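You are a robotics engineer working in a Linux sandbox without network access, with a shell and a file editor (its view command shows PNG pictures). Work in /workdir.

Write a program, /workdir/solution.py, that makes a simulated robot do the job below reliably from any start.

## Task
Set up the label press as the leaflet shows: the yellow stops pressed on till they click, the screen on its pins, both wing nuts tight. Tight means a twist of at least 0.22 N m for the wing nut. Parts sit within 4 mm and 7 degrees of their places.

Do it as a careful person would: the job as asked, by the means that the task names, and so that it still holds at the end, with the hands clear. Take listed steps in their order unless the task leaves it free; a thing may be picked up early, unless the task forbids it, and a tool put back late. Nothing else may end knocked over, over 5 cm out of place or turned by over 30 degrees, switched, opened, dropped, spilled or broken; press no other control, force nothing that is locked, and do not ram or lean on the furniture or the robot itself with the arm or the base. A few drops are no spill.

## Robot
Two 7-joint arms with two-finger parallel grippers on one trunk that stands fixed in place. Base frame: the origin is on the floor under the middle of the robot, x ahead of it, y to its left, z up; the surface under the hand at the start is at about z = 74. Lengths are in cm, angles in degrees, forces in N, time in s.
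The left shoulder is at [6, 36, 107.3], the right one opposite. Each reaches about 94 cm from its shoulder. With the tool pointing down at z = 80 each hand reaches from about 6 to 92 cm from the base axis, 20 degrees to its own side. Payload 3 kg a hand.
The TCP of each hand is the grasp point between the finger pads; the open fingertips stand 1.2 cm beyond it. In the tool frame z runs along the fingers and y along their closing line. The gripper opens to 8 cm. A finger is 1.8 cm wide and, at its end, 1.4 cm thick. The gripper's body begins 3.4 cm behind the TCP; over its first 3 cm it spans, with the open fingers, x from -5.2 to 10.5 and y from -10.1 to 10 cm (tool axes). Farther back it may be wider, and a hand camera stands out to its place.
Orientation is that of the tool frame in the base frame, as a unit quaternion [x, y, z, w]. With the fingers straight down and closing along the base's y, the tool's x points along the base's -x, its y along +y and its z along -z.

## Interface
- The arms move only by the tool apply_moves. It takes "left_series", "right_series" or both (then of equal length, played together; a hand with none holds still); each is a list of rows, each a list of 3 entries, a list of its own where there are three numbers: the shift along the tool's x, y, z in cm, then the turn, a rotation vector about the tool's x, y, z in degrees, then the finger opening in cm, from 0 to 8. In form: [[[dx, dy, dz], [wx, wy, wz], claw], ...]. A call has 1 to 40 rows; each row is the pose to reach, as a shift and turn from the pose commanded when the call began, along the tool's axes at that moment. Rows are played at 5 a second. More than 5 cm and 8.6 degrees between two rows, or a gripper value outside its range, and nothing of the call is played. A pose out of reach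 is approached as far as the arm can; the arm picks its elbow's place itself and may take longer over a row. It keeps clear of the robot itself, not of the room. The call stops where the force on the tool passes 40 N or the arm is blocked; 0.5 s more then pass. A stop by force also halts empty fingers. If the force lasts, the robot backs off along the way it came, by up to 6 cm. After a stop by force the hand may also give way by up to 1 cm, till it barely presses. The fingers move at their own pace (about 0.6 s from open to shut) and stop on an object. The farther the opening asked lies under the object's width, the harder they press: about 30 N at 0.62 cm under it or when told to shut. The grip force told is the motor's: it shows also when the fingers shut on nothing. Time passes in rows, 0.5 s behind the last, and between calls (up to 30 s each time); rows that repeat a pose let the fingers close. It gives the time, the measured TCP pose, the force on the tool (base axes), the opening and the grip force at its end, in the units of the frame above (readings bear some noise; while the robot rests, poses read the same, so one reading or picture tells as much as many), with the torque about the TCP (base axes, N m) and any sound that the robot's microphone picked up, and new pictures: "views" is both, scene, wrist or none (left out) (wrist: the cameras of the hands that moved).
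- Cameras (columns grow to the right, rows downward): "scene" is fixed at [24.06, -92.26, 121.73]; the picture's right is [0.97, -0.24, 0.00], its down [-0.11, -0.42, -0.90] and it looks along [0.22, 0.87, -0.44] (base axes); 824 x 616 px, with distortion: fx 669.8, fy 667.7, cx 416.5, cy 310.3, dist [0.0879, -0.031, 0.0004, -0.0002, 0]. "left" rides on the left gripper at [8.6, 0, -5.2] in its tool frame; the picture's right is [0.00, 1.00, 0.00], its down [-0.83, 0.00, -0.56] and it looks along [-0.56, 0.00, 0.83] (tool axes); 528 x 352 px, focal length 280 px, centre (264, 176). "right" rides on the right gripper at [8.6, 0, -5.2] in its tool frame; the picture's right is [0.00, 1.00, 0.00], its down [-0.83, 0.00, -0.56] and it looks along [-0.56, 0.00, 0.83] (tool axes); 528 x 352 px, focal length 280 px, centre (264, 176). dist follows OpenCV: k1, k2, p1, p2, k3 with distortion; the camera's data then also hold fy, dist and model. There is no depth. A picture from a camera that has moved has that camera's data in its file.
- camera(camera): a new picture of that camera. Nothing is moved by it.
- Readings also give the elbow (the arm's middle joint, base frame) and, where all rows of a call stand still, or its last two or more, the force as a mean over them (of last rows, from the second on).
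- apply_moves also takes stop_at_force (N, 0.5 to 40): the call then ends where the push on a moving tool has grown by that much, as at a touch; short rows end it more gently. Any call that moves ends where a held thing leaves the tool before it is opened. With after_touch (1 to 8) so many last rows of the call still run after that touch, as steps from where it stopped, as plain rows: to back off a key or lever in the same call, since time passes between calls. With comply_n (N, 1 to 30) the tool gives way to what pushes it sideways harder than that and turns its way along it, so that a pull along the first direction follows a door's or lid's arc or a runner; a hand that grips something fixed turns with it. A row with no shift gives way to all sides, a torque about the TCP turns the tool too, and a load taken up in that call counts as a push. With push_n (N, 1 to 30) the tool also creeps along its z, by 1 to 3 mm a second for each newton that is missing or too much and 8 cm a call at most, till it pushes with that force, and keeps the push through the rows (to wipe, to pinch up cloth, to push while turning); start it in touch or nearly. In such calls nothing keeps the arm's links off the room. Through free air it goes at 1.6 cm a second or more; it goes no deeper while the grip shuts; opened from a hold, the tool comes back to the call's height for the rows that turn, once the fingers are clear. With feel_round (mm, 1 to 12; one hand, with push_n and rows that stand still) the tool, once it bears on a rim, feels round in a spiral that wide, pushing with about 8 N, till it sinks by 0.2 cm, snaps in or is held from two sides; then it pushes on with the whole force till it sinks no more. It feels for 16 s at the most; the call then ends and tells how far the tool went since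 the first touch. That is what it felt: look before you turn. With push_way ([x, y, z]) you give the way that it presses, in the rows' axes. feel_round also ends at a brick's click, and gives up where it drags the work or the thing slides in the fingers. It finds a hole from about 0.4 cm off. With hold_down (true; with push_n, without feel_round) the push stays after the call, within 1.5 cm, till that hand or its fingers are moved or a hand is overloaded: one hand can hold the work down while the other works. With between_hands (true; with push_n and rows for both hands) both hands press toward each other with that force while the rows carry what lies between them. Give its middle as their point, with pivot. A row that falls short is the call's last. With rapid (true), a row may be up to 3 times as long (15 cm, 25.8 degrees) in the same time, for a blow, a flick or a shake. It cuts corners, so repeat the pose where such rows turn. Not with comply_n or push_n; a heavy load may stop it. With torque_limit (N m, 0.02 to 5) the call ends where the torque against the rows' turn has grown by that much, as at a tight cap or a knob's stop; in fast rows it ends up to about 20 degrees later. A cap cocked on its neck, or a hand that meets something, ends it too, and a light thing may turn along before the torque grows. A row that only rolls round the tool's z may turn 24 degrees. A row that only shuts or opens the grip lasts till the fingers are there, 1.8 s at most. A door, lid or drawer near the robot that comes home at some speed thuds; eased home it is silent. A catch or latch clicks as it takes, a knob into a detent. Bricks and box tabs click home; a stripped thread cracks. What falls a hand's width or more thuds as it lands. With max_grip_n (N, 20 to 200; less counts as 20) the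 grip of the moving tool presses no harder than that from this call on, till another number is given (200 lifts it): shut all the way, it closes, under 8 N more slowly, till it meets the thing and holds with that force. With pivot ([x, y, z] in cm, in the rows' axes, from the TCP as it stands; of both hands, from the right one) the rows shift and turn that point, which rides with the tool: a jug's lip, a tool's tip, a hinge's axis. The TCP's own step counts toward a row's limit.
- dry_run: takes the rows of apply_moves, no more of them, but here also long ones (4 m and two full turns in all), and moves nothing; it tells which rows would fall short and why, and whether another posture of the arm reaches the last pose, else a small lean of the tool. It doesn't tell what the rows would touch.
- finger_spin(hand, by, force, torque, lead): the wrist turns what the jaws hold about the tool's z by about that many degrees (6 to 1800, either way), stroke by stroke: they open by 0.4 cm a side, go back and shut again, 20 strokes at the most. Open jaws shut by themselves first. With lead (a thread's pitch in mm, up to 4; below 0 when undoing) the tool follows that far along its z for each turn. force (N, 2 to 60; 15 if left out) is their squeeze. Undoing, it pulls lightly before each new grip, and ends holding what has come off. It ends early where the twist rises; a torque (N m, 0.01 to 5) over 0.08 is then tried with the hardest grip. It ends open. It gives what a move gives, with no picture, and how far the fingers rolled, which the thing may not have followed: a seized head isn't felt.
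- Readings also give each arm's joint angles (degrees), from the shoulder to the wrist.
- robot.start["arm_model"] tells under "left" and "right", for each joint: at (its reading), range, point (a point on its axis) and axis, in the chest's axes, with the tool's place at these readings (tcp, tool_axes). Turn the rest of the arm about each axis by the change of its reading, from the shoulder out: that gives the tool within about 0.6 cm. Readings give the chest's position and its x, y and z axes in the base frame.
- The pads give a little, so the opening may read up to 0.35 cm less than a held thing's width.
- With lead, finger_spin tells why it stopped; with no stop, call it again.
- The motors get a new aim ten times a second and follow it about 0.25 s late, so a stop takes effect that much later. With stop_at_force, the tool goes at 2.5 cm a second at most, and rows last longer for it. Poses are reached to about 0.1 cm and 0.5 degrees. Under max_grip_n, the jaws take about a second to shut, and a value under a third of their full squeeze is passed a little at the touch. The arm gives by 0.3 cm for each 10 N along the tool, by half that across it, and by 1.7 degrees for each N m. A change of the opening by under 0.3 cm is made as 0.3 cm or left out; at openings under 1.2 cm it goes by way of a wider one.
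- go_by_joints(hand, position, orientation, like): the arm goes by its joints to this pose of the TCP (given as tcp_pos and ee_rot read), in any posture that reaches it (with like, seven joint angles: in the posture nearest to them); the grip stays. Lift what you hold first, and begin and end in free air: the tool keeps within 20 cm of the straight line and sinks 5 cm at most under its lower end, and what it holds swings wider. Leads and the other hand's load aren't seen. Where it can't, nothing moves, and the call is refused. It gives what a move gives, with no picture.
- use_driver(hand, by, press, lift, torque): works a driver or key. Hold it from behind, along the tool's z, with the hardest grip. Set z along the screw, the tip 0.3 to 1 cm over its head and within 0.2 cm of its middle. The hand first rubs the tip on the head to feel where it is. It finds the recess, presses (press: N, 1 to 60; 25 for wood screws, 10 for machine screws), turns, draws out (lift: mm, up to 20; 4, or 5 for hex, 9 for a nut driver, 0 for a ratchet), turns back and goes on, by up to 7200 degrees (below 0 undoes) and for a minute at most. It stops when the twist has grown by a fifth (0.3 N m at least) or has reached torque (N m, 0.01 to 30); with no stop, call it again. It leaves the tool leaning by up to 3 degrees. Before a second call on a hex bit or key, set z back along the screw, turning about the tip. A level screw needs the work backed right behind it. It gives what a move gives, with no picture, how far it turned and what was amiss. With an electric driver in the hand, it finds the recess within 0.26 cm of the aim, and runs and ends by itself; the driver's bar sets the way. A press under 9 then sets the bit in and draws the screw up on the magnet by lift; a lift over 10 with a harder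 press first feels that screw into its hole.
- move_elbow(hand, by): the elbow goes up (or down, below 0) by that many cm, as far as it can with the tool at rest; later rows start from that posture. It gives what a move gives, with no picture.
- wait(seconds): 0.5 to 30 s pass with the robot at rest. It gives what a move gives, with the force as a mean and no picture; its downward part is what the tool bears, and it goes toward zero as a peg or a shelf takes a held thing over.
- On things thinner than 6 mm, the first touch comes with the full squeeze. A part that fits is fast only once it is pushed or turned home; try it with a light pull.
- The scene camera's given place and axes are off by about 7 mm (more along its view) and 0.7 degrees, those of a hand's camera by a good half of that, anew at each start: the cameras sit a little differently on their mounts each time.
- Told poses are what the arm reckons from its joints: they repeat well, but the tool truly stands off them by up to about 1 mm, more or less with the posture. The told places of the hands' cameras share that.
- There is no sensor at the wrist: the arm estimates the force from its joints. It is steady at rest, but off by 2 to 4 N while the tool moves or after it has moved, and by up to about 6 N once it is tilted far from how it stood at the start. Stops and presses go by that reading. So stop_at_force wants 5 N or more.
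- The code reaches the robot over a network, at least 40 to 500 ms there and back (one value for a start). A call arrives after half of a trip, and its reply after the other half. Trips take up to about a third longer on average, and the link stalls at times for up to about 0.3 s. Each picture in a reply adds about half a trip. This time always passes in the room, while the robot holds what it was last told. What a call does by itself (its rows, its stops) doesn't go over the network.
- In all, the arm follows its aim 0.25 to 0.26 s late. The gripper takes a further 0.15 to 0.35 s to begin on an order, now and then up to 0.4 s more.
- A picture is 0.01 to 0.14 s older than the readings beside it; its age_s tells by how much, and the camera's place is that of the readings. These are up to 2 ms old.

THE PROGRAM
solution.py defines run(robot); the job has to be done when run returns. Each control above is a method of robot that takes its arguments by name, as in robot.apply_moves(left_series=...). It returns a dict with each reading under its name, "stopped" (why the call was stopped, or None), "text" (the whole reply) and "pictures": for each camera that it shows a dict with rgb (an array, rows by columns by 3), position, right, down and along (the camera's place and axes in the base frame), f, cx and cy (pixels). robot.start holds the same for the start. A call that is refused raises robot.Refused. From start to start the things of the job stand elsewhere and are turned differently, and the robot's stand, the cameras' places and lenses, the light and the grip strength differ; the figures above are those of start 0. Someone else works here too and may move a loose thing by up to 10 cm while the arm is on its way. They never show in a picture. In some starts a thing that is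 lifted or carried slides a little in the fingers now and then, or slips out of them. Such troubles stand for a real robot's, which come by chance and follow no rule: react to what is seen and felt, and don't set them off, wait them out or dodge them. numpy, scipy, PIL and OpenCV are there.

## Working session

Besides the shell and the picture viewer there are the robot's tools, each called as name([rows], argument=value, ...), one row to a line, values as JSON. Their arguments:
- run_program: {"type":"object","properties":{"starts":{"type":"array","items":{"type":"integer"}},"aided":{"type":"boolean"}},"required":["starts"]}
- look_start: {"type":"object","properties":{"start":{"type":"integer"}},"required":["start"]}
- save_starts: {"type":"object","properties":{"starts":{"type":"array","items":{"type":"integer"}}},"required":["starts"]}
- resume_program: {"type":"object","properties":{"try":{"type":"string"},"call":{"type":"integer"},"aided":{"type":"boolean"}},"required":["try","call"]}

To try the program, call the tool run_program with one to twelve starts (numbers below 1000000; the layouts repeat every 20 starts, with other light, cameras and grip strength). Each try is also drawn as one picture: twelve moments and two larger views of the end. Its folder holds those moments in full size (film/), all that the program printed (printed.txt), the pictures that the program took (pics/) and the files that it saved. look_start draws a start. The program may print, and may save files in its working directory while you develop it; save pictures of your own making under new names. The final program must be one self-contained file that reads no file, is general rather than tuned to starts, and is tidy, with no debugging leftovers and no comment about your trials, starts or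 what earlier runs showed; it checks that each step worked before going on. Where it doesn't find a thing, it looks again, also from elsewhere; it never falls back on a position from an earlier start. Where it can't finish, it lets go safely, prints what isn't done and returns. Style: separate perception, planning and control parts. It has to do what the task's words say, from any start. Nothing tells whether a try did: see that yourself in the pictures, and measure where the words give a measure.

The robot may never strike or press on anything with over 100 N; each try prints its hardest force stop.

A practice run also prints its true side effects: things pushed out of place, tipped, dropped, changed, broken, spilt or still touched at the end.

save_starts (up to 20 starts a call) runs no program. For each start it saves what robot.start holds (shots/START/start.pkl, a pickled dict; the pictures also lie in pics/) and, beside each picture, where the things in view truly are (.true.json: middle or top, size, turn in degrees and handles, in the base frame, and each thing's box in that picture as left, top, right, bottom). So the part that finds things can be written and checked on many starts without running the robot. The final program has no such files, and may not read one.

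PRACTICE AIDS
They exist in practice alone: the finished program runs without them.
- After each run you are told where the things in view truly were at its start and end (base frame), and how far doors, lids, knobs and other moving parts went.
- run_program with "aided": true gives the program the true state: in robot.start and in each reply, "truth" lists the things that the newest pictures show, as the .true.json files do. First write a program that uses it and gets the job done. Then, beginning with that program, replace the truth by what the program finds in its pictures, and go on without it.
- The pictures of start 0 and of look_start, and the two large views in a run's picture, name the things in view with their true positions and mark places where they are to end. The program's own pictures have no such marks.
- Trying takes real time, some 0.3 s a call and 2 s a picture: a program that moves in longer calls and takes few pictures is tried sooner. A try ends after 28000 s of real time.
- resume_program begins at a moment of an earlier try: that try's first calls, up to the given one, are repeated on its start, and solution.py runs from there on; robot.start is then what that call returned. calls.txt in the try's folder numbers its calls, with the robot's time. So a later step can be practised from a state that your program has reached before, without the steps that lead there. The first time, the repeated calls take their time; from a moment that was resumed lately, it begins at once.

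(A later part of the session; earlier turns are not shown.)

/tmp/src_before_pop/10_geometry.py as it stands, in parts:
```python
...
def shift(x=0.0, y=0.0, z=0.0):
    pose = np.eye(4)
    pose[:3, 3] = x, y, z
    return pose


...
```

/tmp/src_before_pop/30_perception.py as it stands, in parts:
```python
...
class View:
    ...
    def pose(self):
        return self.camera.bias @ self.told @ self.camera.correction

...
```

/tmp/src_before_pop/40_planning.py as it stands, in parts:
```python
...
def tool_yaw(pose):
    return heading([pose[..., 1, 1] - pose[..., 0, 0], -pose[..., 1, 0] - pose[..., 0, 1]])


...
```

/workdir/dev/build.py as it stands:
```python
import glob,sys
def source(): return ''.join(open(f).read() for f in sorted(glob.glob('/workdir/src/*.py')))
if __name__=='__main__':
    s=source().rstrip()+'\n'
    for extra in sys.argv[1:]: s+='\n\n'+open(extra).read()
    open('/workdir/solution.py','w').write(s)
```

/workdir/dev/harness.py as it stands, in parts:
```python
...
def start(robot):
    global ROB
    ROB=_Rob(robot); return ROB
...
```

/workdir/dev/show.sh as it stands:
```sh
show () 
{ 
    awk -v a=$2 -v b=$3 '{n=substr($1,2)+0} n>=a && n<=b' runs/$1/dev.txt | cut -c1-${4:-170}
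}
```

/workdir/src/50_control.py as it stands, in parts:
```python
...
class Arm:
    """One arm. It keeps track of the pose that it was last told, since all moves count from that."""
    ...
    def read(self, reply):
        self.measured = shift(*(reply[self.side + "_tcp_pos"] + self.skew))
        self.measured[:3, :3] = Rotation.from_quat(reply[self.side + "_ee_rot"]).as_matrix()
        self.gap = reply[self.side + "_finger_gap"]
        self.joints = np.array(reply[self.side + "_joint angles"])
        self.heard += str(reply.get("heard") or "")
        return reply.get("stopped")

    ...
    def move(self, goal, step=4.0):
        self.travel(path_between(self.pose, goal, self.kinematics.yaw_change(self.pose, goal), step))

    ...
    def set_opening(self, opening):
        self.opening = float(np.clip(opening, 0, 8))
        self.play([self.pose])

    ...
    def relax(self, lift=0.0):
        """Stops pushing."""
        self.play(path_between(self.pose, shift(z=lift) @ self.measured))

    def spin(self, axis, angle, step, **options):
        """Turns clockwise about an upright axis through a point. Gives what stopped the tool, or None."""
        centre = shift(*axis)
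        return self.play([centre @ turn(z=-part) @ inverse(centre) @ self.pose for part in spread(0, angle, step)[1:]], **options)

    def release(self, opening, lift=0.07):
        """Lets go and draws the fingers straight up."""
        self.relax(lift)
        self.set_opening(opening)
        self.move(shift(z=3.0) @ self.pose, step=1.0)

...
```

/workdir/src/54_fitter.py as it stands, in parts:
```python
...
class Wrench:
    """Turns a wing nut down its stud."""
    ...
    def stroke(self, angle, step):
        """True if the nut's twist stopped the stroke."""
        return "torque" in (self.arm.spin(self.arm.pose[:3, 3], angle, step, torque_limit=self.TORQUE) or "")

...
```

```bash
cd /workdir; . dev/show.sh; for s in 112 32 12; do show 050_start$s 50 75 170; done
```

```text
[54] adjust left [-0.26  0.35  0.24  0.13 -0.03  0.12]
[54] next_transfer yellow stop  ROUGH right [48.9  1.2 75.3] yaw -30 pitch -0 c22 -> [46.6  2.3 75.3] yaw -0 pitch -0 c16 
[57] recheck yellow stop q 0.73 cert 1.0 [50.01  0.34 74.68] None
[57] take SETBACK the yellow stop lies turned another way
[57] advance SETBACK the yellow stop lies turned another way
[57] next_transfer yellow stop  ROUGH left [48.9  1.2 75.3] yaw -30 pitch 0 c21 -> [46.7 -0.4 75.3] yaw 30 pitch 0 c15 
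[60] recheck yellow stop q 0.95 cert 2.2 [49.96  0.41 74.68] None
[63] lower 8.0 short 0.01 miss [-0.01 -0.04] F [0.3 0.7 0.5]
[64] set_opening 0.0 gap 1.25 grip 29.8
[65] take in hand off nominal [-0.06  0.    0.05]
[67] lower 8.0 short 0.18 miss [ 0.07 -0.04] F [-0.2 -1.1  4.8]
[54] adjust left [-0.02 -0.25 -0.53 -0.04 -0.03  0.16]
[54] next_transfer yellow stop  ROUGH right [48.9  1.1 75.3] yaw -30 pitch 0 c22 -> [46.6  2.2 75.3] yaw -0 pitch -0 c16 
[57] recheck yellow stop q 0.75 cert 1.1 [50.    0.25 74.68] None
[57] take SETBACK the yellow stop lies turned another way
[57] advance SETBACK the yellow stop lies turned another way
[57] next_transfer yellow stop  ROUGH left [48.9  1.1 75.3] yaw -30 pitch 0 c21 -> [46.7 -0.5 75.3] yaw 30 pitch -0 c15 
[60] recheck yellow stop q 0.94 cert 2.3 [49.98  0.33 74.68] None
[63] lower 8.0 short 0.07 miss [ 0.02 -0.03] F [0.1 0.  0.1]
[64] set_opening 0.0 gap 1.29 grip 26.1
[65] take in hand off nominal [-0.01  0.    0.02]
[67] lower 8.0 short 0.12 miss [ 0.06 -0.01] F [0.7 0.8 1.3]
[54] adjust left [-0.57 -0.55  0.74 -0.11 -0.51  0.08]
[54] next_transfer yellow stop  ROUGH right [49.   1.1 75.3] yaw -30 pitch 0 c21 -> [46.7  2.2 75.3] yaw -0 pitch 0 c15 
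[57] recheck yellow stop q 0.75 cert 0.9 [50.08  0.24 74.68] None
[57] take SETBACK the yellow stop lies turned another way
[57] advance SETBACK the yellow stop lies turned another way
[57] next_transfer yellow stop  ROUGH left [49.   1.1 75.3] yaw -30 pitch 0 c21 -> [46.7 -0.5 75.3] yaw 30 pitch -0 c15 
[60] recheck yellow stop q 0.95 cert 2.5 [50.01  0.33 74.68] None
[63] lower 8.0 short -0.03 miss [-0.03  0.  ] F [-0.1 -1.1  0.6]
[64] set_opening 0.0 gap 1.22 grip 41.8
[65] take in hand off nominal [-0.12  0.   -0.01]
[67] lower 8.0 short 0.21 miss [0.11 0.04] F [-3.3  0.3  5.9]
```

```bash
cd /workdir; python3 dev/build.py; wc -l solution.py; cp solution.py dev/final_v2.py; diff dev/final_v1.py solution.py
```

```text
2405 solution.py
1419c1419,1422
<     """Grips from above at any heading, also off the middle. The thing may turn in them, so they only serve to bring it into the open."""
---
>     """Grips from above at any heading, also off the middle. The thing may turn in them, so they only serve to bring it into the open.
> 
>     A lying barrel that is pinched from corner to corner can shoot out of the fingers, so that is the last choice.
>     """
1434a1438,1439
>                 slant = np.arcsin(min(1.0, abs(tool[:3, 1] @ thing.pose[:3, 2]))) * (thing.kind.twins > 4)
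>                 cost += 70 * max(0.0, np.sin(2 * slant) - 0.55)
```

run_program(starts=[132,114,119,100,106,110])

```text
start 132: the program ran to its end; ended at 1408 s after 578 calls; force stops 0; side effects: none; picture: runs/051_start132/film.png
truly, at the start (base frame, cm): white platen middle [67.2, 46.4, 75.0], turned 125.0 degrees; rubber screen rest middle [70.1, -21.7, 75.1], turned -30.0 degrees; rubber screen rest middle [49.9, -6.8, 75.1], turned -50.0 degrees; printing screen middle [68.8, 28.7, 75.0], turned -69.0 degrees; clamp bar middle [84.3, -25.4, 75.5], turned -95.0 degrees; thick washer middle [81.9, -36.4, 75.3], turned -95.0 degrees; counterweight middle [52.6, 33.9, 74.6], turned -139.0 degrees; thick washer middle [81.5, -41.8, 75.3], turned -95.0 degrees; counterweight middle [48.3, 15.7, 74.6], turned 116.0 degrees; squeegee middle [50.8, -39.0, 77.0], turned -114.0 degrees; ink pot middle [55.3, 52.3, 76.8], turned -10.0 degrees; yellow lay stop middle [80.4, -14.2, 74.7], turned 156.0 degrees; yellow lay stop middle [50.0, 0.3, 74.7], turned -135.0 degrees; yellow lay stop middle [59.0, -17.1, 74.7], turned 121.0 degrees; wing nut middle [58.9, -23.0, 74.7], turned 1.0 degrees; wing nut middle [49.6, -27.3, 74.7], turned 10.0 degrees
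truly, at the end (base frame, cm): white platen middle [61.9, 2.0, 76.5], turned 90.0 degrees; rubber screen rest middle [54.0, -3.0, 76.6], turned -32.0 degrees; rubber screen rest middle [54.0, 7.0, 76.6], turned -49.0 degrees; printing screen middle [62.0, 2.1, 78.8], turned -90.0 degrees; clamp bar middle [72.0, 2.0, 80.1], turned -90.0 degrees; thick washer middle [72.0, 7.0, 80.5], turned -180.0 degrees; counterweight middle [78.6, 2.1, 79.2], turned -139.0 degrees; thick washer middle [72.0, -2.9, 80.5], turned -89.0 degrees; counterweight middle [78.6, 2.1, 80.4], turned 116.0 degrees; squeegee middle [61.0, -10.4, 78.9], turned -91.0 degrees; ink pot middle [61.1, 13.9, 78.3], turned -85.0 degrees; wing nut middle [72.0, 7.0, 81.7], turned -160.0 degrees; wing nut middle [72.0, -3.0, 81.7], turned 69.0 degrees; slotted block middle [62.5, -36.5, 75.5], turned -90.0 degrees; hinged press rail middle [73.6, 2.0, 78.5], turned to -0.0 degrees (shut 0.0, open 35.0); ribbed rest middle [83.9, -30.8, 74.6], turned -95.0 degrees
truly, parts that move: hinged press rail turns from 0 (shut) to 35 (open) degrees: -0 at the start, -0 to -0 on the way, -0 at the end
The press is set up.

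start 114: the program ran to its end; ended at 1442 s after 625 calls; force stops 0; side effects: none; picture: runs/051_start114/film.png
truly, at the start (base frame, cm): white platen middle [68.3, 32.6, 75.0], turned -176.0 degrees; rubber screen rest middle [71.0, -34.4, 75.1], turned 149.0 degrees; rubber screen rest middle [70.4, -17.1, 75.1], turned -162.0 degrees; printing screen middle [70.7, 15.0, 75.0], turned -103.0 degrees; clamp bar middle [63.3, -37.1, 75.5], turned -94.0 degrees; thick washer middle [61.0, -48.1, 75.3], turned -94.0 degrees; counterweight middle [40.3, 25.5, 74.6], turned 149.0 degrees; thick washer middle [60.6, -53.5, 75.3], turned -94.0 degrees; counterweight middle [58.1, 33.7, 74.6], turned 118.0 degrees; squeegee middle [45.1, -62.4, 77.0], turned -122.0 degrees; ink pot middle [47.7, 14.0, 76.8], turned 37.0 degrees; yellow lay stop middle [35.3, -41.3, 74.7], turned 132.0 degrees; yellow lay stop middle [40.5, -53.9, 74.7], turned 149.0 degrees; yellow lay stop middle [77.1, -44.6, 74.7], turned 137.0 degrees; wing nut middle [47.6, -44.4, 74.7], turned 22.0 degrees; wing nut middle [59.3, -59.0, 74.7], turned -174.0 degrees
truly, at the end (base frame, cm): white platen middle [52.0, -13.0, 76.5], turned 90.0 degrees; rubber screen rest middle [43.9, -8.0, 76.6], turned 148.0 degrees; rubber screen rest middle [44.0, -18.0, 76.6], turned -103.0 degrees; printing screen middle [52.0, -13.1, 78.8], turned -90.0 degrees; clamp bar middle [62.0, -12.9, 80.1], turned -89.0 degrees; thick washer middle [62.1, -8.0, 80.5], turned -90.0 degrees; counterweight middle [68.6, -13.1, 79.2], turned 147.0 degrees; thick washer middle [62.1, -18.0, 80.5], turned -89.0 degrees; counterweight middle [68.6, -13.0, 80.4], turned 113.0 degrees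; squeegee middle [50.9, -25.5, 78.9], turned -90.0 degrees; ink pot middle [51.0, -1.2, 78.3], turned 112.0 degrees; wing nut middle [62.0, -18.0, 81.7], turned 2.0 degrees; wing nut middle [62.0, -8.0, 81.7], turned -151.0 degrees; slotted block middle [52.5, -51.5, 75.5], turned -90.0 degrees; ribbed rest middle [62.9, -42.6, 74.6], turned -94.0 degrees; hinged press rail middle [63.6, -13.0, 78.5], turned to -0.0 degrees (shut 0.0, open 35.0)
truly, parts that move: hinged press rail turns from 0 (shut) to 35 (open) degrees: -0 at the start, -0 to -0 on the way, -0 at the end
The press is set up.

start 119: the program ran to its end; ended at 1343 s after 566 calls; force stops 0; side effects: none; picture: runs/051_start119/film.png
truly, at the start (base frame, cm): white platen middle [60.0, 36.8, 75.0], turned 146.0 degrees; rubber screen rest middle [52.2, -34.5, 75.1], turned 159.0 degrees; rubber screen rest middle [37.0, -49.0, 75.1], turned 32.0 degrees; printing screen middle [63.9, 18.4, 75.0], turned -87.0 degrees; clamp bar middle [75.6, -39.7, 75.5], turned -104.0 degrees; thick washer middle [71.4, -50.2, 75.3], turned -104.0 degrees; counterweight middle [69.2, -2.0, 74.6], turned -70.0 degrees; thick washer middle [70.0, -55.4, 75.3], turned -104.0 degrees; counterweight middle [43.4, 5.8, 74.6], turned 54.0 degrees; squeegee middle [61.5, -63.3, 77.0], turned 118.0 degrees; ink pot middle [49.8, 31.7, 76.8], turned 172.0 degrees; yellow lay stop middle [58.7, -32.7, 74.7], turned -6.0 degrees; yellow lay stop middle [43.1, -63.6, 74.7], turned 32.0 degrees; yellow lay stop middle [36.8, -24.6, 74.7], turned -150.0 degrees; wing nut middle [47.0, -42.8, 74.7], turned -65.0 degrees; wing nut middle [39.8, -18.4, 74.7], turned -137.0 degrees
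truly, at the end (base frame, cm): rubber screen rest middle [44.0, -18.0, 76.6], turned 160.0 degrees; rubber screen rest middle [44.0, -8.0, 76.6], turned 35.0 degrees; printing screen middle [52.0, -13.0, 78.8], turned -90.0 degrees; clamp bar middle [62.1, -13.0, 80.1], turned -90.0 degrees; thick washer middle [62.1, -8.0, 80.5], turned -180.0 degrees; counterweight middle [68.7, -13.0, 79.2], turned -71.0 degrees; thick washer middle [62.0, -17.9, 80.5], turned 179.0 degrees; counterweight middle [68.6, -13.0, 80.4], turned -36.0 degrees; squeegee middle [51.0, -25.5, 78.9], turned 89.0 degrees; ink pot middle [51.0, -1.1, 78.3], turned 97.0 degrees; wing nut middle [62.0, -8.0, 81.7], turned -169.0 degrees; wing nut middle [62.0, -18.0, 81.7], turned -5.0 degrees; label press leaflet middle [88.0, -0.4, 87.3], turned -93.0 degrees; hinged press rail middle [63.6, -13.0, 78.5], turned to -0.0 degrees (shut 0.0, open 35.0); slotted block middle [52.5, -51.5, 75.5], turned -90.0 degrees
truly, parts that move: hinged press rail turns from 0 (shut) to 35 (open) degrees: -0 at the start, -0 to -0 on the way, -0 at the end
The press is set up.

start 100: the program ran to its end; ended at 1767 s after 731 calls; force stops 1, the hardest at 40 N; side effects: none; picture: runs/051_start100/film.png
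truly, at the start (base frame, cm): white platen middle [53.4, 44.8, 75.0], turned 48.0 degrees; rubber screen rest middle [28.2, -19.6, 75.1], turned 96.0 degrees; rubber screen rest middle [30.8, -24.5, 75.1], turned -11.0 degrees; printing screen middle [49.6, 24.0, 75.0], turned -89.0 degrees; clamp bar middle [60.7, -26.2, 75.5], turned -91.0 degrees; thick washer middle [59.0, -37.4, 75.3], turned -91.0 degrees; counterweight middle [35.6, 23.4, 74.6], turned -146.0 degrees; thick washer middle [58.9, -42.8, 75.3], turned -91.0 degrees; counterweight middle [27.4, 22.7, 74.6], turned -141.0 degrees; squeegee middle [43.8, -30.6, 77.0], turned 18.0 degrees; ink pot middle [59.9, 12.1, 76.8], turned -179.0 degrees; yellow lay stop middle [58.6, -4.4, 74.7], turned -72.0 degrees; yellow lay stop middle [29.7, -13.3, 74.7], turned -126.0 degrees; yellow lay stop middle [29.8, -6.6, 74.7], turned 64.0 degrees; wing nut middle [29.1, 4.0, 74.7], turned -63.0 degrees; wing nut middle [31.8, -45.5, 74.7], turned -65.0 degrees
truly, at the end (base frame, cm): rubber screen rest middle [34.0, 2.0, 76.6], turned 109.0 degrees; rubber screen rest middle [34.0, -7.9, 76.6], turned -10.0 degrees; printing screen middle [42.0, -3.0, 78.8], turned -90.0 degrees; clamp bar middle [52.0, -3.1, 80.1], turned -90.0 degrees; thick washer middle [52.0, 2.0, 80.5], turned -179.0 degrees; counterweight middle [58.5, -3.0, 79.2], turned -145.0 degrees; thick washer middle [51.9, -8.0, 80.5], turned -90.0 degrees; counterweight middle [58.7, -3.0, 80.4], turned -141.0 degrees; squeegee middle [41.0, -15.5, 78.9], turned 90.0 degrees; ink pot middle [41.1, 8.9, 78.3], turned -104.0 degrees; wing nut middle [52.0, -8.0, 81.7], turned 32.0 degrees; wing nut middle [52.0, 2.0, 81.7], turned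 -176.0 degrees; hinged press rail middle [53.6, -3.0, 78.5], turned to -0.0 degrees (shut 0.0, open 35.0); ribbed rest middle [60.5, -31.6, 74.6], turned -91.0 degrees; slotted block middle [42.5, -41.5, 75.5], turned -90.0 degrees; black-lidded ink tub middle [83.5, 46.0, 79.2], turned -65.0 degrees
truly, parts that move: hinged press rail turns from 0 (shut) to 35 (open) degrees: -0 at the start, -0 to -0 on the way, -0 at the end
The press is set up.

start 106: the program ran to its end; ended at 1268 s after 561 calls; force stops 0; side effects: none; picture: runs/051_start106/film.png
truly, at the start (base frame, cm): white platen middle [79.9, 53.7, 75.0], turned -79.0 degrees; rubber screen rest middle [63.7, -13.1, 75.1], turned 111.0 degrees; rubber screen rest middle [48.4, -34.0, 75.1], turned 174.0 degrees; printing screen middle [63.7, 36.0, 75.0], turned -13.0 degrees; clamp bar middle [72.1, -20.9, 75.5], turned -79.0 degrees; thick washer middle [72.7, -32.2, 75.3], turned -79.0 degrees; counterweight middle [43.0, 17.0, 74.6], turned 141.0 degrees; thick washer middle [73.7, -37.5, 75.3], turned -79.0 degrees; counterweight middle [49.1, 30.4, 74.6], turned -104.0 degrees; squeegee middle [58.6, -44.2, 77.0], turned 36.0 degrees; ink pot middle [44.7, 43.4, 76.8], turned 168.0 degrees; yellow lay stop middle [52.6, -18.6, 74.7], turned 14.0 degrees; yellow lay stop middle [47.2, -15.1, 74.7], turned 16.0 degrees; yellow lay stop middle [55.1, -13.6, 74.7], turned 45.0 degrees; wing nut middle [62.8, -19.6, 74.7], turned 97.0 degrees; wing nut middle [48.1, -38.0, 74.7], turned 1.0 degrees
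truly, at the end (base frame, cm): white platen middle [57.0, 7.0, 76.5], turned -90.0 degrees; rubber screen rest middle [49.0, 1.9, 76.6], turned 67.0 degrees; rubber screen rest middle [48.9, 12.0, 76.6], turned -142.0 degrees; printing screen middle [56.9, 7.0, 78.8], turned -90.0 degrees; clamp bar middle [67.1, 7.0, 80.1], turned 90.0 degrees; thick washer middle [67.0, 12.0, 80.5], turned 0.0 degrees; counterweight middle [73.5, 7.0, 79.2], turned -24.0 degrees; thick washer middle [67.1, 2.0, 80.5], turned -89.0 degrees; counterweight middle [73.5, 7.0, 80.4], turned -89.0 degrees; squeegee middle [56.0, -5.5, 78.9], turned 91.0 degrees; ink pot middle [56.1, 19.0, 78.3], turned 94.0 degrees; wing nut middle [67.0, 12.0, 81.7], turned 58.0 degrees; wing nut middle [67.0, 2.0, 81.7], turned -172.0 degrees; hinged press rail middle [68.6, 7.0, 78.5], turned to -0.0 degrees (shut 0.0, open 35.0); slotted block middle [57.5, -31.5, 75.5], turned -90.0 degrees; label press leaflet middle [90.3, 12.0, 87.3], turned -74.0 degrees
truly, parts that move: hinged press rail turns from 0 (shut) to 35 (open) degrees: -0 at the start, -0 to -0 on the way, -0 at the end
The press is set up.

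start 110: the program ran to its end; ended at 1615 s after 683 calls; force stops 0; side effects: none; picture: runs/051_start110/film.png
truly, at the start (base frame, cm): white platen middle [59.1, 42.8, 75.0], turned 9.0 degrees; rubber screen rest middle [39.4, -24.5, 75.1], turned 129.0 degrees; rubber screen rest middle [46.1, -22.4, 75.1], turned -178.0 degrees; printing screen middle [54.7, 26.8, 75.0], turned -79.0 degrees; clamp bar middle [56.5, -27.4, 75.5], turned -88.0 degrees; thick washer middle [55.3, -38.6, 75.3], turned -88.0 degrees; counterweight middle [28.1, -4.5, 74.6], turned 122.0 degrees; thick washer middle [55.4, -44.0, 75.3], turned -88.0 degrees; counterweight middle [28.6, 14.9, 74.6], turned 0.0 degrees; squeegee middle [72.5, -27.5, 77.0], turned 172.0 degrees; ink pot middle [38.5, 35.9, 76.8], turned -89.0 degrees; yellow lay stop middle [70.0, -19.6, 74.7], turned -29.0 degrees; yellow lay stop middle [27.9, -38.5, 74.7], turned -33.0 degrees; yellow lay stop middle [35.9, -32.5, 74.7], turned -70.0 degrees; wing nut middle [48.7, -28.4, 74.7], turned -140.0 degrees; wing nut middle [36.8, -19.7, 74.7], turned -7.0 degrees
truly, at the end (base frame, cm): white platen middle [42.0, -3.0, 76.5], turned 90.0 degrees; rubber screen rest middle [33.9, 2.0, 76.6], turned 159.0 degrees; rubber screen rest middle [34.0, -7.9, 76.6], turned -106.0 degrees; printing screen middle [42.0, -3.0, 78.8], turned -90.0 degrees; clamp bar middle [52.1, -3.1, 80.1], turned -90.0 degrees; thick washer middle [52.1, -7.9, 80.5], turned -89.0 degrees; counterweight middle [58.5, -2.9, 79.2], turned -56.0 degrees; thick washer middle [52.1, 2.0, 80.5], turned 0.0 degrees; counterweight middle [58.6, -3.0, 80.4], turned 0.0 degrees; squeegee middle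 [41.0, -15.5, 78.9], turned 91.0 degrees; ink pot middle [40.8, 9.2, 78.4], turned -164.0 degrees; wing nut middle [52.0, -8.0, 81.7], turned -163.0 degrees; wing nut middle [52.0, 2.0, 81.7], turned -160.0 degrees; label press leaflet middle [78.1, 8.1, 87.3], turned -91.0 degrees; ribbed rest middle [56.6, -32.9, 74.6], turned -89.0 degrees; hinged press rail middle [53.6, -3.0, 78.5], turned to -0.0 degrees (shut 0.0, open 35.0)
truly, parts that move: hinged press rail turns from 0 (shut) to 35 (open) degrees: -0 at the start, -0 to -0 on the way, -0 at the end
The press is set up.
```

```bash
cd /workdir; cat > dev/times.py <<'E'
import sys
L=[l.split() for l in open(f'/workdir/runs/{sys.argv[1]}/calls.txt')]
L=[(int(l[0]),float(l[1]),l[3][0]) for l in L if l[0].isdigit()]
o=[]
for (n,t,k),(_,t0,_) in zip(L[1:],L):
    if n>50: o.append(('\n%d: '%n if n%30==0 else '')+('c' if k=='c' else {'g':'G','w':'W'}.get(k,'')+'%.1f'%(t-t0)))
print(' '.join(o))
E
python3 dev/times.py 051_start100; grep -h "force.*passed\|40 N\|force limit" runs/*/dev.txt | cut -c1-200 | sort | uniq -c | sort -rn | head; ls runs/051_start110/film | tail -4; python3 - <<'E'
import glob
from PIL import Image
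fs=sorted(glob.glob('/workdir/runs/051_start110/pics/*t.png'),key=lambda f:int(f.split('/')[-1].split('_')[0]))[-13:]
W=Image.new('RGB',(528*3,352*2))
for i,f in enumerate(fs[4:10]): W.paste(Image.open(f).convert('RGB'),(528*(i%3),352*(i//3)))
W.save('/tmp/a.png'); print([f[-13:] for f in fs])
E
```

```text
2.9 c 4.6 c 20.8 G2.2 3.0 c 7.8 
60: 9.0 c 3.1 c 3.9 1.2 c 8.7 0.8 6.1 0.8 1.5 1.8 2.4 G3.6 4.7 c 15.8 8.9 c 3.1 c 3.7 1.2 c 8.8 1.2 5.8 0.8 1.2 
90: 1.9 5.3 c 3.1 c 3.9 1.2 c 3.7 5.8 0.9 1.0 1.7 5.9 c 3.1 c 3.9 1.4 c 7.0 5.8 0.8 1.2 2.6 6.4 c 2.9 c 3.9 
120: 1.2 c 4.5 c 3.1 c 1.4 1.7 1.8 3.3 0.8 1.2 1.8 15.6 c 7.4 c 2.9 c 3.9 1.2 c 5.3 5.9 0.8 1.2 1.8 5.2 c 3.1 
150: c 3.9 1.2 c 7.1 5.8 0.9 1.2 1.8 4.1 c 3.1 c 3.7 1.2 c 4.8 c 2.9 c 1.3 3.6 3.6 0.8 1.0 1.8 11.0 8.0 4.0 5.9 
180: 2.4 0.8 0.8 1.8 3.6 c 5.4 c 10.1 1.6 G2.6 7.5 12.6 W1.1 0.8 7.5 4.0 5.8 2.4 0.8 0.8 1.8 1.9 G2.7 2.2 c 5.5 c 10.1 7.7 
210: 4.0 4.4 1.8 0.8 0.8 1.8 3.5 c 2.8 c 8.7 6.2 c 7.6 7.1 c 8.4 5.4 c 3.0 c 3.9 1.4 c 6.3 5.8 0.8 1.2 1.8 16.4 
240: c 1.6 c 2.9 c 3.9 1.2 c 4.3 5.8 0.8 1.0 1.8 5.1 c 5.4 c 4.8 c 5.0 c 5.5 c 5.3 c 6.1 2.4 c 5.3 c 
270: 4.9 c 5.1 c 5.5 c 5.3 c 15.6 3.8 c 3.8 c 3.1 c 3.9 1.2 c 8.7 5.6 0.8 1.2 1.8 2.4 G3.6 3.6 c 2.9 c 3.7 
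300: 1.2 c 5.4 c 3.1 c 1.4 2.1 3.0 3.4 0.8 1.2 1.8 5.7 4.2 c 2.9 c 3.9 1.9 c 5.1 c 3.1 c 1.4 5.6 0.8 1.2 1.8 
330: c 3.7 c 2.9 c 3.6 1.3 c 3.5 c 3.1 c 1.4 3.6 0.8 1.2 1.8 c 3.8 c 2.9 c 3.7 1.2 c 2.8 c 3.1 c 1.4 
360: 3.6 0.8 1.2 1.8 c 6.3 6.9 c 2.9 c 3.9 1.2 c 4.5 c 3.2 c 1.4 5.4 0.9 1.2 1.8 c 4.5 c 2.9 c 3.8 1.8 c 
390: 4.5 c 3.1 c 1.3 4.4 0.8 1.3 1.8 c 3.8 c 2.9 c 4.6 2.0 0.8 1.2 c 4.7 c 3.1 c 1.4 2.3 1.9 4.6 0.8 1.2 1.8 
420: c 5.0 c 3.1 c 4.6 1.8 0.9 1.2 c 4.3 c 3.2 c 1.4 3.2 0.8 1.2 1.9 c 9.2 c 2.9 c 4.2 1.5 0.8 1.2 c 5.7 
450: 5.8 0.8 1.2 1.8 6.7 c 3.2 c 4.8 1.7 0.8 1.9 c 8.1 5.8 0.9 1.0 1.8 3.7 c 3.1 c 3.9 1.7 c 8.8 1.0 c 3.0 c 
480: 1.4 2.3 1.9 0.8 5.6 0.8 1.9 0.8 1.2 0.8 1.4 1.4 1.9 1.2 2.6 1.2 4.1 1.2 2.6 1.2 4.6 1.2 2.7 1.2 4.6 1.2 2.7 1.3 4.0 1.3 
510: 2.7 1.2 4.0 1.2 2.6 1.3 4.0 1.2 2.6 1.2 4.0 1.2 2.7 1.1 4.1 1.2 2.6 1.4 4.5 1.2 2.8 1.2 4.2 3.8 1.6 2.3 1.8 10.4 c 3.2 
540: c 2.3 1.0 0.8 0.8 1.8 8.8 1.0 c 6.6 c 8.1 1.2 G2.4 7.4 c 3.1 c 4.1 1.6 0.8 1.8 c 8.8 2.5 5.8 0.8 1.2 1.9 8.5 
570: c 3.2 c 4.6 1.8 0.8 1.7 c 8.8 1.2 5.8 0.8 1.2 1.8 3.8 c 3.1 c 3.9 1.8 c 5.0 c 2.9 c 2.1 2.3 1.8 0.8 5.6 
600: 0.8 1.9 0.8 1.0 0.8 1.4 1.2 1.9 1.2 2.6 1.2 4.0 1.2 2.6 1.5 4.0 1.2 2.6 1.2 4.1 1.4 2.7 1.5 4.5 1.0 2.6 1.2 4.2 1.2 2.6 
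630: 1.2 4.0 1.3 2.5 1.2 4.1 1.2 2.6 1.2 4.0 1.2 2.7 1.3 4.0 1.2 2.6 1.2 4.1 1.5 1.1 1.2 1.8 2.0 G2.0 6.6 1.3 G2.0 7.4 c 2.9 
660: c 3.9 1.7 c 5.1 c 3.1 c 1.4 8.2 0.8 1.6 1.8 c 4.7 c 2.9 c 3.9 1.7 c 5.3 c 3.1 c 1.6 5.8 0.8 1.2 1.8 
690: c 2.8 c 2.9 c 3.9 1.8 c 4.1 c 3.1 c 1.4 3.7 0.9 1.1 1.8 c 2.1 G2.5 5.8 c 2.9 c 3.9 1.2 c 4.1 c 3.1 
720: c 1.4 1.0 3.0 4.2 3.4 0.8 1.2 1.8 c 3.1 4.3
      2 stops so far: 1, the hardest at 40 N ['stopped', 'text', 't', 'left_tcp_pos', 'left_ee_rot', 'left_ft_force', 'left_mean force', 'left_ft_torque', 'left_finger_gap', 'left_gripper_force', 'left_joint 
      1 stops so far: 1, the hardest at 40 N
      1 stopped in row 12 (right hand): the force on the tool passed its limit at 40 N (the readings are from after the stop); the commanded pose is now the measured one ['stopped', 'text', 't', 'left_tcp_pos
      1 [96]   ! apply_moves stopped in row 12 (right hand): the force on the tool passed its limit at 40 N (the readings are from after th {'heard': 'snap'}
      1 [640]   ! apply_moves stopped in row 1 (right hand): the force on the tool passed its limit at 40 N (the readings are from after the stop); the commande 
      1 [594]   ! apply_moves stopped in row 1 (right hand): the force on the tool passed its limit at 40 N (the readings are from after the stop); the commande 
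      1 [509]   ! apply_moves stopped in row 1 (right hand): the force on the tool passed its limit at 40 N (the readings are from after the stop); the commande 
      1 [507]   ! apply_moves stopped in row 1 (left hand): the force on the tool passed its limit at 40 N (the readings are from after the stop); the commanded 
      1 [419]   ! apply_moves stopped in row 1 (right hand): the force on the tool passed its limit at 40 N (the readings are from after the stop); the commande 
      1 [379]   ! apply_moves stopped in row 18 (right hand): the force on the tool passed its limit at 40 N (the readings are from after the stop); the command 
08_1059s.png
09_1239s.png
10_1455s.png
11_1615s.png
['690_right.png', '/695_left.png', '/698_left.png', '/701_left.png', '/703_left.png', '/705_left.png', '/711_left.png', '714_right.png', '716_right.png', '719_right.png', '721_right.png', '723_right.png', '734_right.png']
```

View /tmp/a.png

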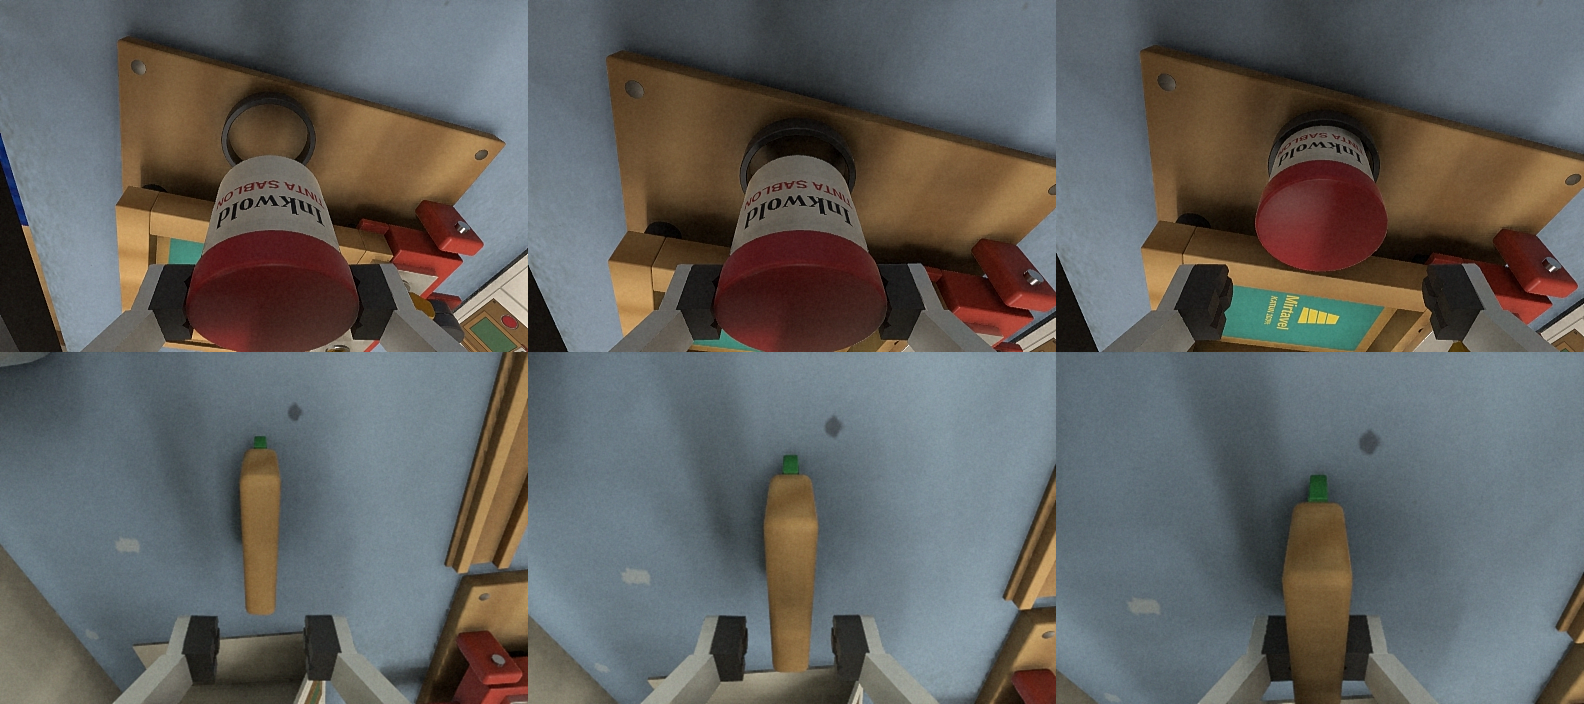

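```bash
cd /workdir; grep -H -B4 -A3 "row 1 (.* hand): the force on the tool passed" runs/*/dev.txt | cut -c6-190
```

```text
023_start2/dev.txt-[503] next_transfer washer  right [ 62.9 -49.7  76.4] yaw 0 pitch 0 c0 -> [ 62.  -18.   81.6] yaw -0 pitch 0 c0 FINAL
023_start2/dev.txt-[505] recheck washer q 0.78 cert 0.0 [ 62.83 -49.69  75.31] [62.7, -49.7, 75.3]
023_start2/dev.txt-[507]   pre-grip q 0.73
023_start2/dev.txt-[508] lower 5 short 0.15 miss [ 0.01 -0.  ] F [-0.9  1.4  5.4]
023_start2/dev.txt:[509]   ! apply_moves stopped in row 1 (right hand): the force on the tool passed its limit at 40 N (the readings are from after the stop); the commande 
023_start2/dev.txt-[509] set_opening 0.0 gap 2.08 grip 41.0
023_start2/dev.txt-[510]   fit-guess [-0.01 -0.   -0.  ] 0.55
023_start2/dev.txt-[510] take in hand off nominal [ 0.07 -0.   -0.08]

023_start2/dev.txt-[589] elbow [-60.  19.  16. 143. 101.  41.  22.]
023_start2/dev.txt-[590] recheck wing nut q 0.67 cert 0.0 [ 45.99 -61.06  74.75] [46.0, -61.1, 74.7]
023_start2/dev.txt-[592]   pre-grip q 0.63
023_start2/dev.txt-[593] lower 5 short 0.00 miss [-0.02 -0.02] F [-0.4  1.1  1.1]
023_start2/dev.txt:[594]   ! apply_moves stopped in row 1 (right hand): the force on the tool passed its limit at 40 N (the readings are from after the stop); the commande 
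023_start2/dev.txt-[594] set_opening 0.0 gap 0.0 grip 31.9
023_start2/dev.txt-[595]   fit-guess [0. 0. 0.] 0.0
023_start2/dev.txt-[598] take SETBACK the wing nut is not where it was

024_start22/dev.txt-[365] look_near wing nut [ 53.89 -63.42  74.64] True [array([ 46.31, -58.1 ,  74.75]), array([ 52.18, -63.15,  74.75])]
024_start22/dev.txt-[365] next_transfer wing nut  right [ 46.3 -57.9  75.3] yaw 86 pitch 0 c0 -> [ 42.1 -61.3  75.3] yaw -60 pitch 0 c0 
024_start22/dev.txt-[367] recheck wing nut q 0.57 cert 0.0 [ 46.33 -58.03  74.75] [46.3, -57.9, 74.7]
024_start22/dev.txt-[371] lower 8.0 short 0.43 miss [ 0.02 -0.01] F [-2.4 -1.4 -0.5]
024_start22/dev.txt:[373]   ! apply_moves stopped in row 1 (right hand): the force on the tool passed its limit at 40 N (the readings are from after the stop); the commande 
024_start22/dev.txt-[373] set_opening 0.0 gap 5.41 grip 0.5
024_start22/dev.txt-[376] take SETBACK the wing nut is not where it was
024_start22/dev.txt-[380] look_near wing nut [ 46.33 -57.9   74.64] True [array([ 52.18, -63.15,  74.75]), array([ 46.37, -58.14,  74.75])]

024_start22/dev.txt-[410] next_transfer wing nut  right [ 41.4 -61.4  75.6] yaw 29 pitch -32 c3 -> [ 42.5 -61.8  75.9] yaw -60 pitch 53 c3 
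024_start22/dev.txt-[412] elbow [ -69.   16.   30.  147.   71.   24. -137.]
024_start22/dev.txt-[413] recheck wing nut q 0.66 cert 0.0 [ 42.07 -61.09  74.75] [42.1, -61.0, 74.7]
024_start22/dev.txt-[417] lower 8.0 short 0.32 miss [-0.06  0.02] F [-3.9 -0.5 -1. ]
024_start22/dev.txt:[419]   ! apply_moves stopped in row 1 (right hand): the force on the tool passed its limit at 40 N (the readings are from after the stop); the commande 
024_start22/dev.txt-[419] set_opening 0.0 gap 0.0 grip 22.2
024_start22/dev.txt-[422] take SETBACK the wing nut is not where it was
024_start22/dev.txt-[426] look_near wing nut [ 42.13 -61.05  74.7 ] True [array([ 50.79, -62.49,  74.75]), array([ 44.15, -57.  ,  75.05])]

024_start22/dev.txt-[630] lower 8.0 short 0.05 miss [0.03 0.04] F [-1.1 -0.7  1.3]
024_start22/dev.txt-[633] next_transfer wing nut  right [ 55.4 -63.5  75.6] yaw 29 pitch -32 c3 -> [ 54.8 -37.5  75.9] yaw -30 pitch 53 c7 
024_start22/dev.txt-[635] recheck wing nut q 0.66 cert 0.0 [ 55.83 -63.14  74.75] [55.9, -63.0, 74.7]
024_start22/dev.txt-[638] lower 8.0 short 0.29 miss [-0.04 -0.03] F [-3.  -0.4  6.7]
024_start22/dev.txt:[640]   ! apply_moves stopped in row 1 (right hand): the force on the tool passed its limit at 40 N (the readings are from after the stop); the commande 
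024_start22/dev.txt-[640] set_opening 0.0 gap 0.0 grip 22.3
024_start22/dev.txt-[643] take SETBACK the wing nut is not where it was
024_start22/dev.txt-[645] elbow [ -3.  26. -25.  99.  -1.  80. -27.]

032_start20/dev.txt-[110] lower 8.0 short 0.01 miss [-0.04 -0.02] F [2.2 0.4 0.8]
032_start20/dev.txt-[111] set_opening 0.0 gap 1.32 grip 24.2
032_start20/dev.txt-[112] take in hand off nominal [-0.05 -0.03  0.03]
032_start20/dev.txt-[114] lower 8.0 short 0.08 miss [0.08 0.04] F [ 3.1 -0.3  2.6]
032_start20/dev.txt:[116]   ! apply_moves stopped in row 1 (left hand): the force on the tool passed its limit at 40 N (the readings are from after the stop); the commanded 
032_start20/dev.txt-[117] next_transfer yellow stop   left [64.  35.7 75.6] yaw -88 pitch -32 c3 -> [64.8 34.5 75.9] yaw -30 pitch 53 c3 
032_start20/dev.txt-[119] recheck yellow stop q 0.79 cert 6.8 [64.16 34.95 74.68] None
032_start20/dev.txt-[122] lower 8.0 short 0.08 miss [ 0.05 -0.04] F [1.9 0.2 0.6]

032_start33/dev.txt-[108] lower 8.0 short 0.04 miss [-0.02 -0.08] F [0.4 2.9 1.3]
032_start33/dev.txt-[109] set_opening 0.0 gap 1.3 grip 33.5
032_start33/dev.txt-[110] take in hand off nominal [ 0.06 -0.01  0.03]
032_start33/dev.txt-[112] lower 8.0 short -0.01 miss [0.06 0.05] F [-0.4  1.8  3. ]
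032_start33/dev.txt:[114]   ! apply_moves stopped in row 1 (right hand): the force on the tool passed its limit at 40 N (the readings are from after the stop); the commande 
032_start33/dev.txt-[115] next_transfer yellow stop   right [ 49.7 -61.7  75.6] yaw 63 pitch -32 c3 -> [ 50.8 -61.5  75.9] yaw -30 pitch 53 c3 
032_start33/dev.txt-[117] recheck yellow stop q 0.84 cert 7.3 [ 50.02 -61.22  74.68] None
032_start33/dev.txt-[120] lower 8.0 short 0.01 miss [-0.02 -0.06] F [-1.   3.4  2.7]

033_start38/dev.txt-[499] next_transfer counterweight   left [ 41.8 -19.8  75.4] yaw 15 pitch 0 c4 -> [63.6  2.  80. ] yaw -0 pitch 0 c0 FINAL
033_start38/dev.txt-[499] cramped UNWIND left [57.  -3.  85.4] yaw 157 pitch 0 [   3.   40.   38.  105.  -33.   47. -146.] [  38.   32.   -0.  106.   -0.   41. -166.]
033_start38/dev.txt-[503] recheck counterweight q 0.33 cert 0.0 [ 41.95 -19.86  74.6 ] None
033_start38/dev.txt-[506] lower 8.0 short 0.09 miss [-0.02  0.01] F [0.5 0.1 1.8]
033_start38/dev.txt:[507]   ! apply_moves stopped in row 1 (left hand): the force on the tool passed its limit at 40 N (the readings are from after the stop); the commanded 
033_start38/dev.txt-[507] set_opening 0.0 gap 5.65 grip 0.1
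033_start38/dev.txt-[510] take SETBACK the counterweight is not where it was
033_start38/dev.txt-[510] advance SETBACK the counterweight is not where it was

041_start41/dev.txt-[348] == checkpoint step 9
041_start41/dev.txt-[348] next_transfer washer  ROUGH left [64.9  3.6 81.1] yaw -45 pitch 0 c22 -> [58.7 32.2 75.3] yaw 75 pitch 0 c11 
041_start41/dev.txt-[351] recheck washer q 0.38 cert 0.0 [65.54  2.95 80.13] None
041_start41/dev.txt-[354] lower 8.0 short 0.37 miss [ 0.03 -0.04] F [-2.7 -0.6  7.4]
041_start41/dev.txt:[356]   ! apply_moves stopped in row 1 (left hand): the force on the tool passed its limit at 42 N (the readings are from after the stop); the commanded 
041_start41/dev.txt-[356] set_opening 0.0 gap 0.0 grip 32.4
041_start41/dev.txt-[359] take SETBACK the washer is not where it was
041_start41/dev.txt-[359] advance SETBACK the washer is not where it was
```

```bash
cd /workdir; ls runs/051_start100/pics | grep png | sort -n | awk -F_ '$1>505 && $1<600' | tr '\n' ' '; cat > dev/x_tight.py <<'E'
def run(robot):
    robot=start(robot)
    class R: pass
    r=R(); r.start=_pk.load(open('/workdir/shots/0/start.pkl','rb'))
    side=min(('left','right'),key=lambda s:robot.start[s+'_tcp_pos'][2])
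    arm=Arm(r,side); arm.robot=robot; arm.read(robot.start); arm.pose=arm.measured.copy(); arm.opening=2.2
    def show(tag):
        d=ROB.last; print(tag,'|',str(d.get('stopped'))[:90],'| pos',arm.measured[:3,3],'yaw %.1f'%tool_yaw(arm.measured),'cmd %.1f'%tool_yaw(arm.pose),'F',np.array(d[side+'_ft_force']),'Tz',d[side+'_ft_torque'][2],'gap',arm.gap,'grip',d[side+'_gripper_force'],d.get('heard') or '')
    show('start '+side)
    w=Wrench(arm,arm.pose); home=arm.pose.copy()
    w.stroke(45,3); show('stroke2')
    arm.relax(0.07); show('relax')
    arm.set_opening(3.2); show('open')
    arm.move(shift(z=3.0)@arm.pose,step=1.0); show('lift')
    arm.set_opening(5.4); arm.spin(arm.pose[:3,3],-60,22)
    arm.move(shift(*(home-arm.pose)[:3,3])@arm.pose); arm.set_opening(2.2); show('again')
    arm.spin(arm.pose[:3,3],30,6,torque_limit=0.15); show('near')
    for i in range(14):
        arm.spin(arm.pose[:3,3],3,3); show('step')
        if abs(ROB.last[side+'_ft_torque'][2])>0.6: break
    arm.release(5.4)
E
python3 dev/build.py dev/harness.py dev/x_tight.py
```

```text
506_right.png 511_right.png 519_right.png 521_right.png 524_right.png 527_right.png 529_right.png 590_right.png 592_right.png 
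```

resume_program(try="051_start100", call=532)

```text
start 100: the program ran to its end; ended at 1351 s after 22 calls; force stops 1, the hardest at 40 N; side effects: none; picture: runs/052_start100/film.png
truly, at the start (base frame, cm): white platen middle [53.4, 44.8, 75.0], turned 48.0 degrees; rubber screen rest middle [28.2, -19.6, 75.1], turned 96.0 degrees; rubber screen rest middle [30.8, -24.5, 75.1], turned -11.0 degrees; printing screen middle [49.6, 24.0, 75.0], turned -89.0 degrees; clamp bar middle [60.7, -26.2, 75.5], turned -91.0 degrees; thick washer middle [59.0, -37.4, 75.3], turned -91.0 degrees; counterweight middle [35.6, 23.4, 74.6], turned -146.0 degrees; thick washer middle [58.9, -42.8, 75.3], turned -91.0 degrees; counterweight middle [27.4, 22.7, 74.6], turned -141.0 degrees; squeegee middle [43.8, -30.6, 77.0], turned 18.0 degrees; ink pot middle [59.9, 12.1, 76.8], turned -179.0 degrees; yellow lay stop middle [58.6, -4.4, 74.7], turned -72.0 degrees; yellow lay stop middle [29.7, -13.3, 74.7], turned -126.0 degrees; yellow lay stop middle [29.8, -6.6, 74.7], turned 64.0 degrees; wing nut middle [29.1, 4.0, 74.7], turned -63.0 degrees; wing nut middle [31.8, -45.5, 74.7], turned -65.0 degrees
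truly, at the end (base frame, cm): white platen middle [41.9, -3.0, 76.5], turned 90.0 degrees; rubber screen rest middle [34.0, 2.0, 76.6], turned 109.0 degrees; rubber screen rest middle [34.0, -7.9, 76.6], turned -10.0 degrees; printing screen middle [42.0, -3.0, 78.8], turned -90.0 degrees; clamp bar middle [52.0, -3.1, 80.1], turned -90.0 degrees; thick washer middle [52.0, 2.0, 80.5], turned -179.0 degrees; counterweight middle [35.6, 23.4, 74.6], turned -146.0 degrees; thick washer middle [51.9, -8.0, 80.5], turned -90.0 degrees; squeegee middle [43.8, -30.6, 77.0], turned 18.0 degrees; ink pot middle [59.9, 12.1, 76.8], turned -179.0 degrees; wing nut middle [29.1, 4.0, 74.7], turned -63.0 degrees; wing nut middle [52.0, 2.0, 81.7], turned -177.0 degrees; hinged press rail middle [53.6, -3.0, 78.5], turned to -0.0 degrees (shut 0.0, open 35.0); label press leaflet middle [77.1, -6.2, 87.3], turned -89.0 degrees; ribbed rest middle [60.5, -31.6, 74.6], turned -91.0 degrees
truly, parts that move: hinged press rail turns from 0 (shut) to 35 (open) degrees: -0 at the start, -0 to -0 on the way, -0 at the end
start right | stopped in row 17 (right hand): the torque grew by the amount asked; the commanded pose is | pos [52.05  1.98 82.51] yaw -12.6 cmd -12.6 F [0.4 1.8 0.9] Tz 0.71 gap 1.78 grip 20.7 
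stroke2 | stopped in row 11 (right hand): the torque grew by the amount asked; the commanded pose is | pos [52.04  2.   82.54] yaw -41.6 cmd -41.6 F [-1.   0.7  1.9] Tz 0.77 gap 2.3 grip 18.4 
relax | None | pos [52.04  2.   82.55] yaw -41.6 cmd -41.6 F [-0.4  1.1  0.4] Tz 0.73 gap 2.26 grip 16.6 
open | None | pos [52.08  1.99 82.61] yaw -42.3 cmd -41.6 F [-0.6 -0.4 -0.8] Tz 0.24 gap 3.16 grip 0.2 
lift | None | pos [52.08  1.96 85.62] yaw -42.3 cmd -41.6 F [-0.5  0.1 -0.7] Tz -0.09 gap 3.16 grip 0.0 
again | None | pos [52.02  1.98 82.48] yaw 17.5 cmd 18.4 F [-0.5  1.4 -0.1] Tz 0.15 gap 2.16 grip 0.0 
near | None | pos [52.02  1.95 82.55] yaw -12.3 cmd -11.6 F [ 0.4  0.2 -0.5] Tz 0.08 gap 2.16 grip 0.0 
step | None | pos [52.05  1.93 82.55] yaw -15.3 cmd -14.6 F [-0.3 -0.1  0.3] Tz 0.05 gap 2.16 grip 0.0 
step | None | pos [52.07  1.92 82.47] yaw -18.6 cmd -17.6 F [-0.4  0.1  0.5] Tz 0.17 gap 2.16 grip 0.0 
step | None | pos [51.99  1.99 82.52] yaw -21.3 cmd -20.6 F [-0.5 -0.2  1. ] Tz 0.16 gap 2.16 grip 0.0 
step | None | pos [51.99  1.98 82.51] yaw -24.3 cmd -23.6 F [-0.2 -1.  -0.2] Tz 0.2 gap 2.16 grip 0.0 
step | None | pos [52.04  1.94 82.5 ] yaw -27.2 cmd -26.6 F [0.1 0.  0. ] Tz 0.18 gap 2.16 grip 0.1 
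step | None | pos [52.04  1.94 82.5 ] yaw -30.4 cmd -29.6 F [0.3 0.5 0.2] Tz 0.1 gap 2.16 grip 0.0 
step | None | pos [52.02  1.94 82.49] yaw -33.4 cmd -32.6 F [ 1.2  0.3 -0.2] Tz 0.15 gap 2.16 grip 0.0 
step | None | pos [52.03  1.94 82.51] yaw -36.5 cmd -35.6 F [0.  0.8 0.8] Tz 0.25 gap 2.16 grip 0.0 
step | None | pos [52.01  1.99 82.51] yaw -39.5 cmd -38.6 F [-1.1  1.   1.1] Tz 0.08 gap 2.22 grip 1.7 
step | None | pos [51.98  1.99 82.51] yaw -40.5 cmd -41.6 F [ 1.7 -0.5  0.7] Tz 1.1 gap 2.16 grip 33.5
```

```bash
cd /workdir; python3 dev/build.py; cmp solution.py dev/final_v2.py && echo same
```

```text
same
```

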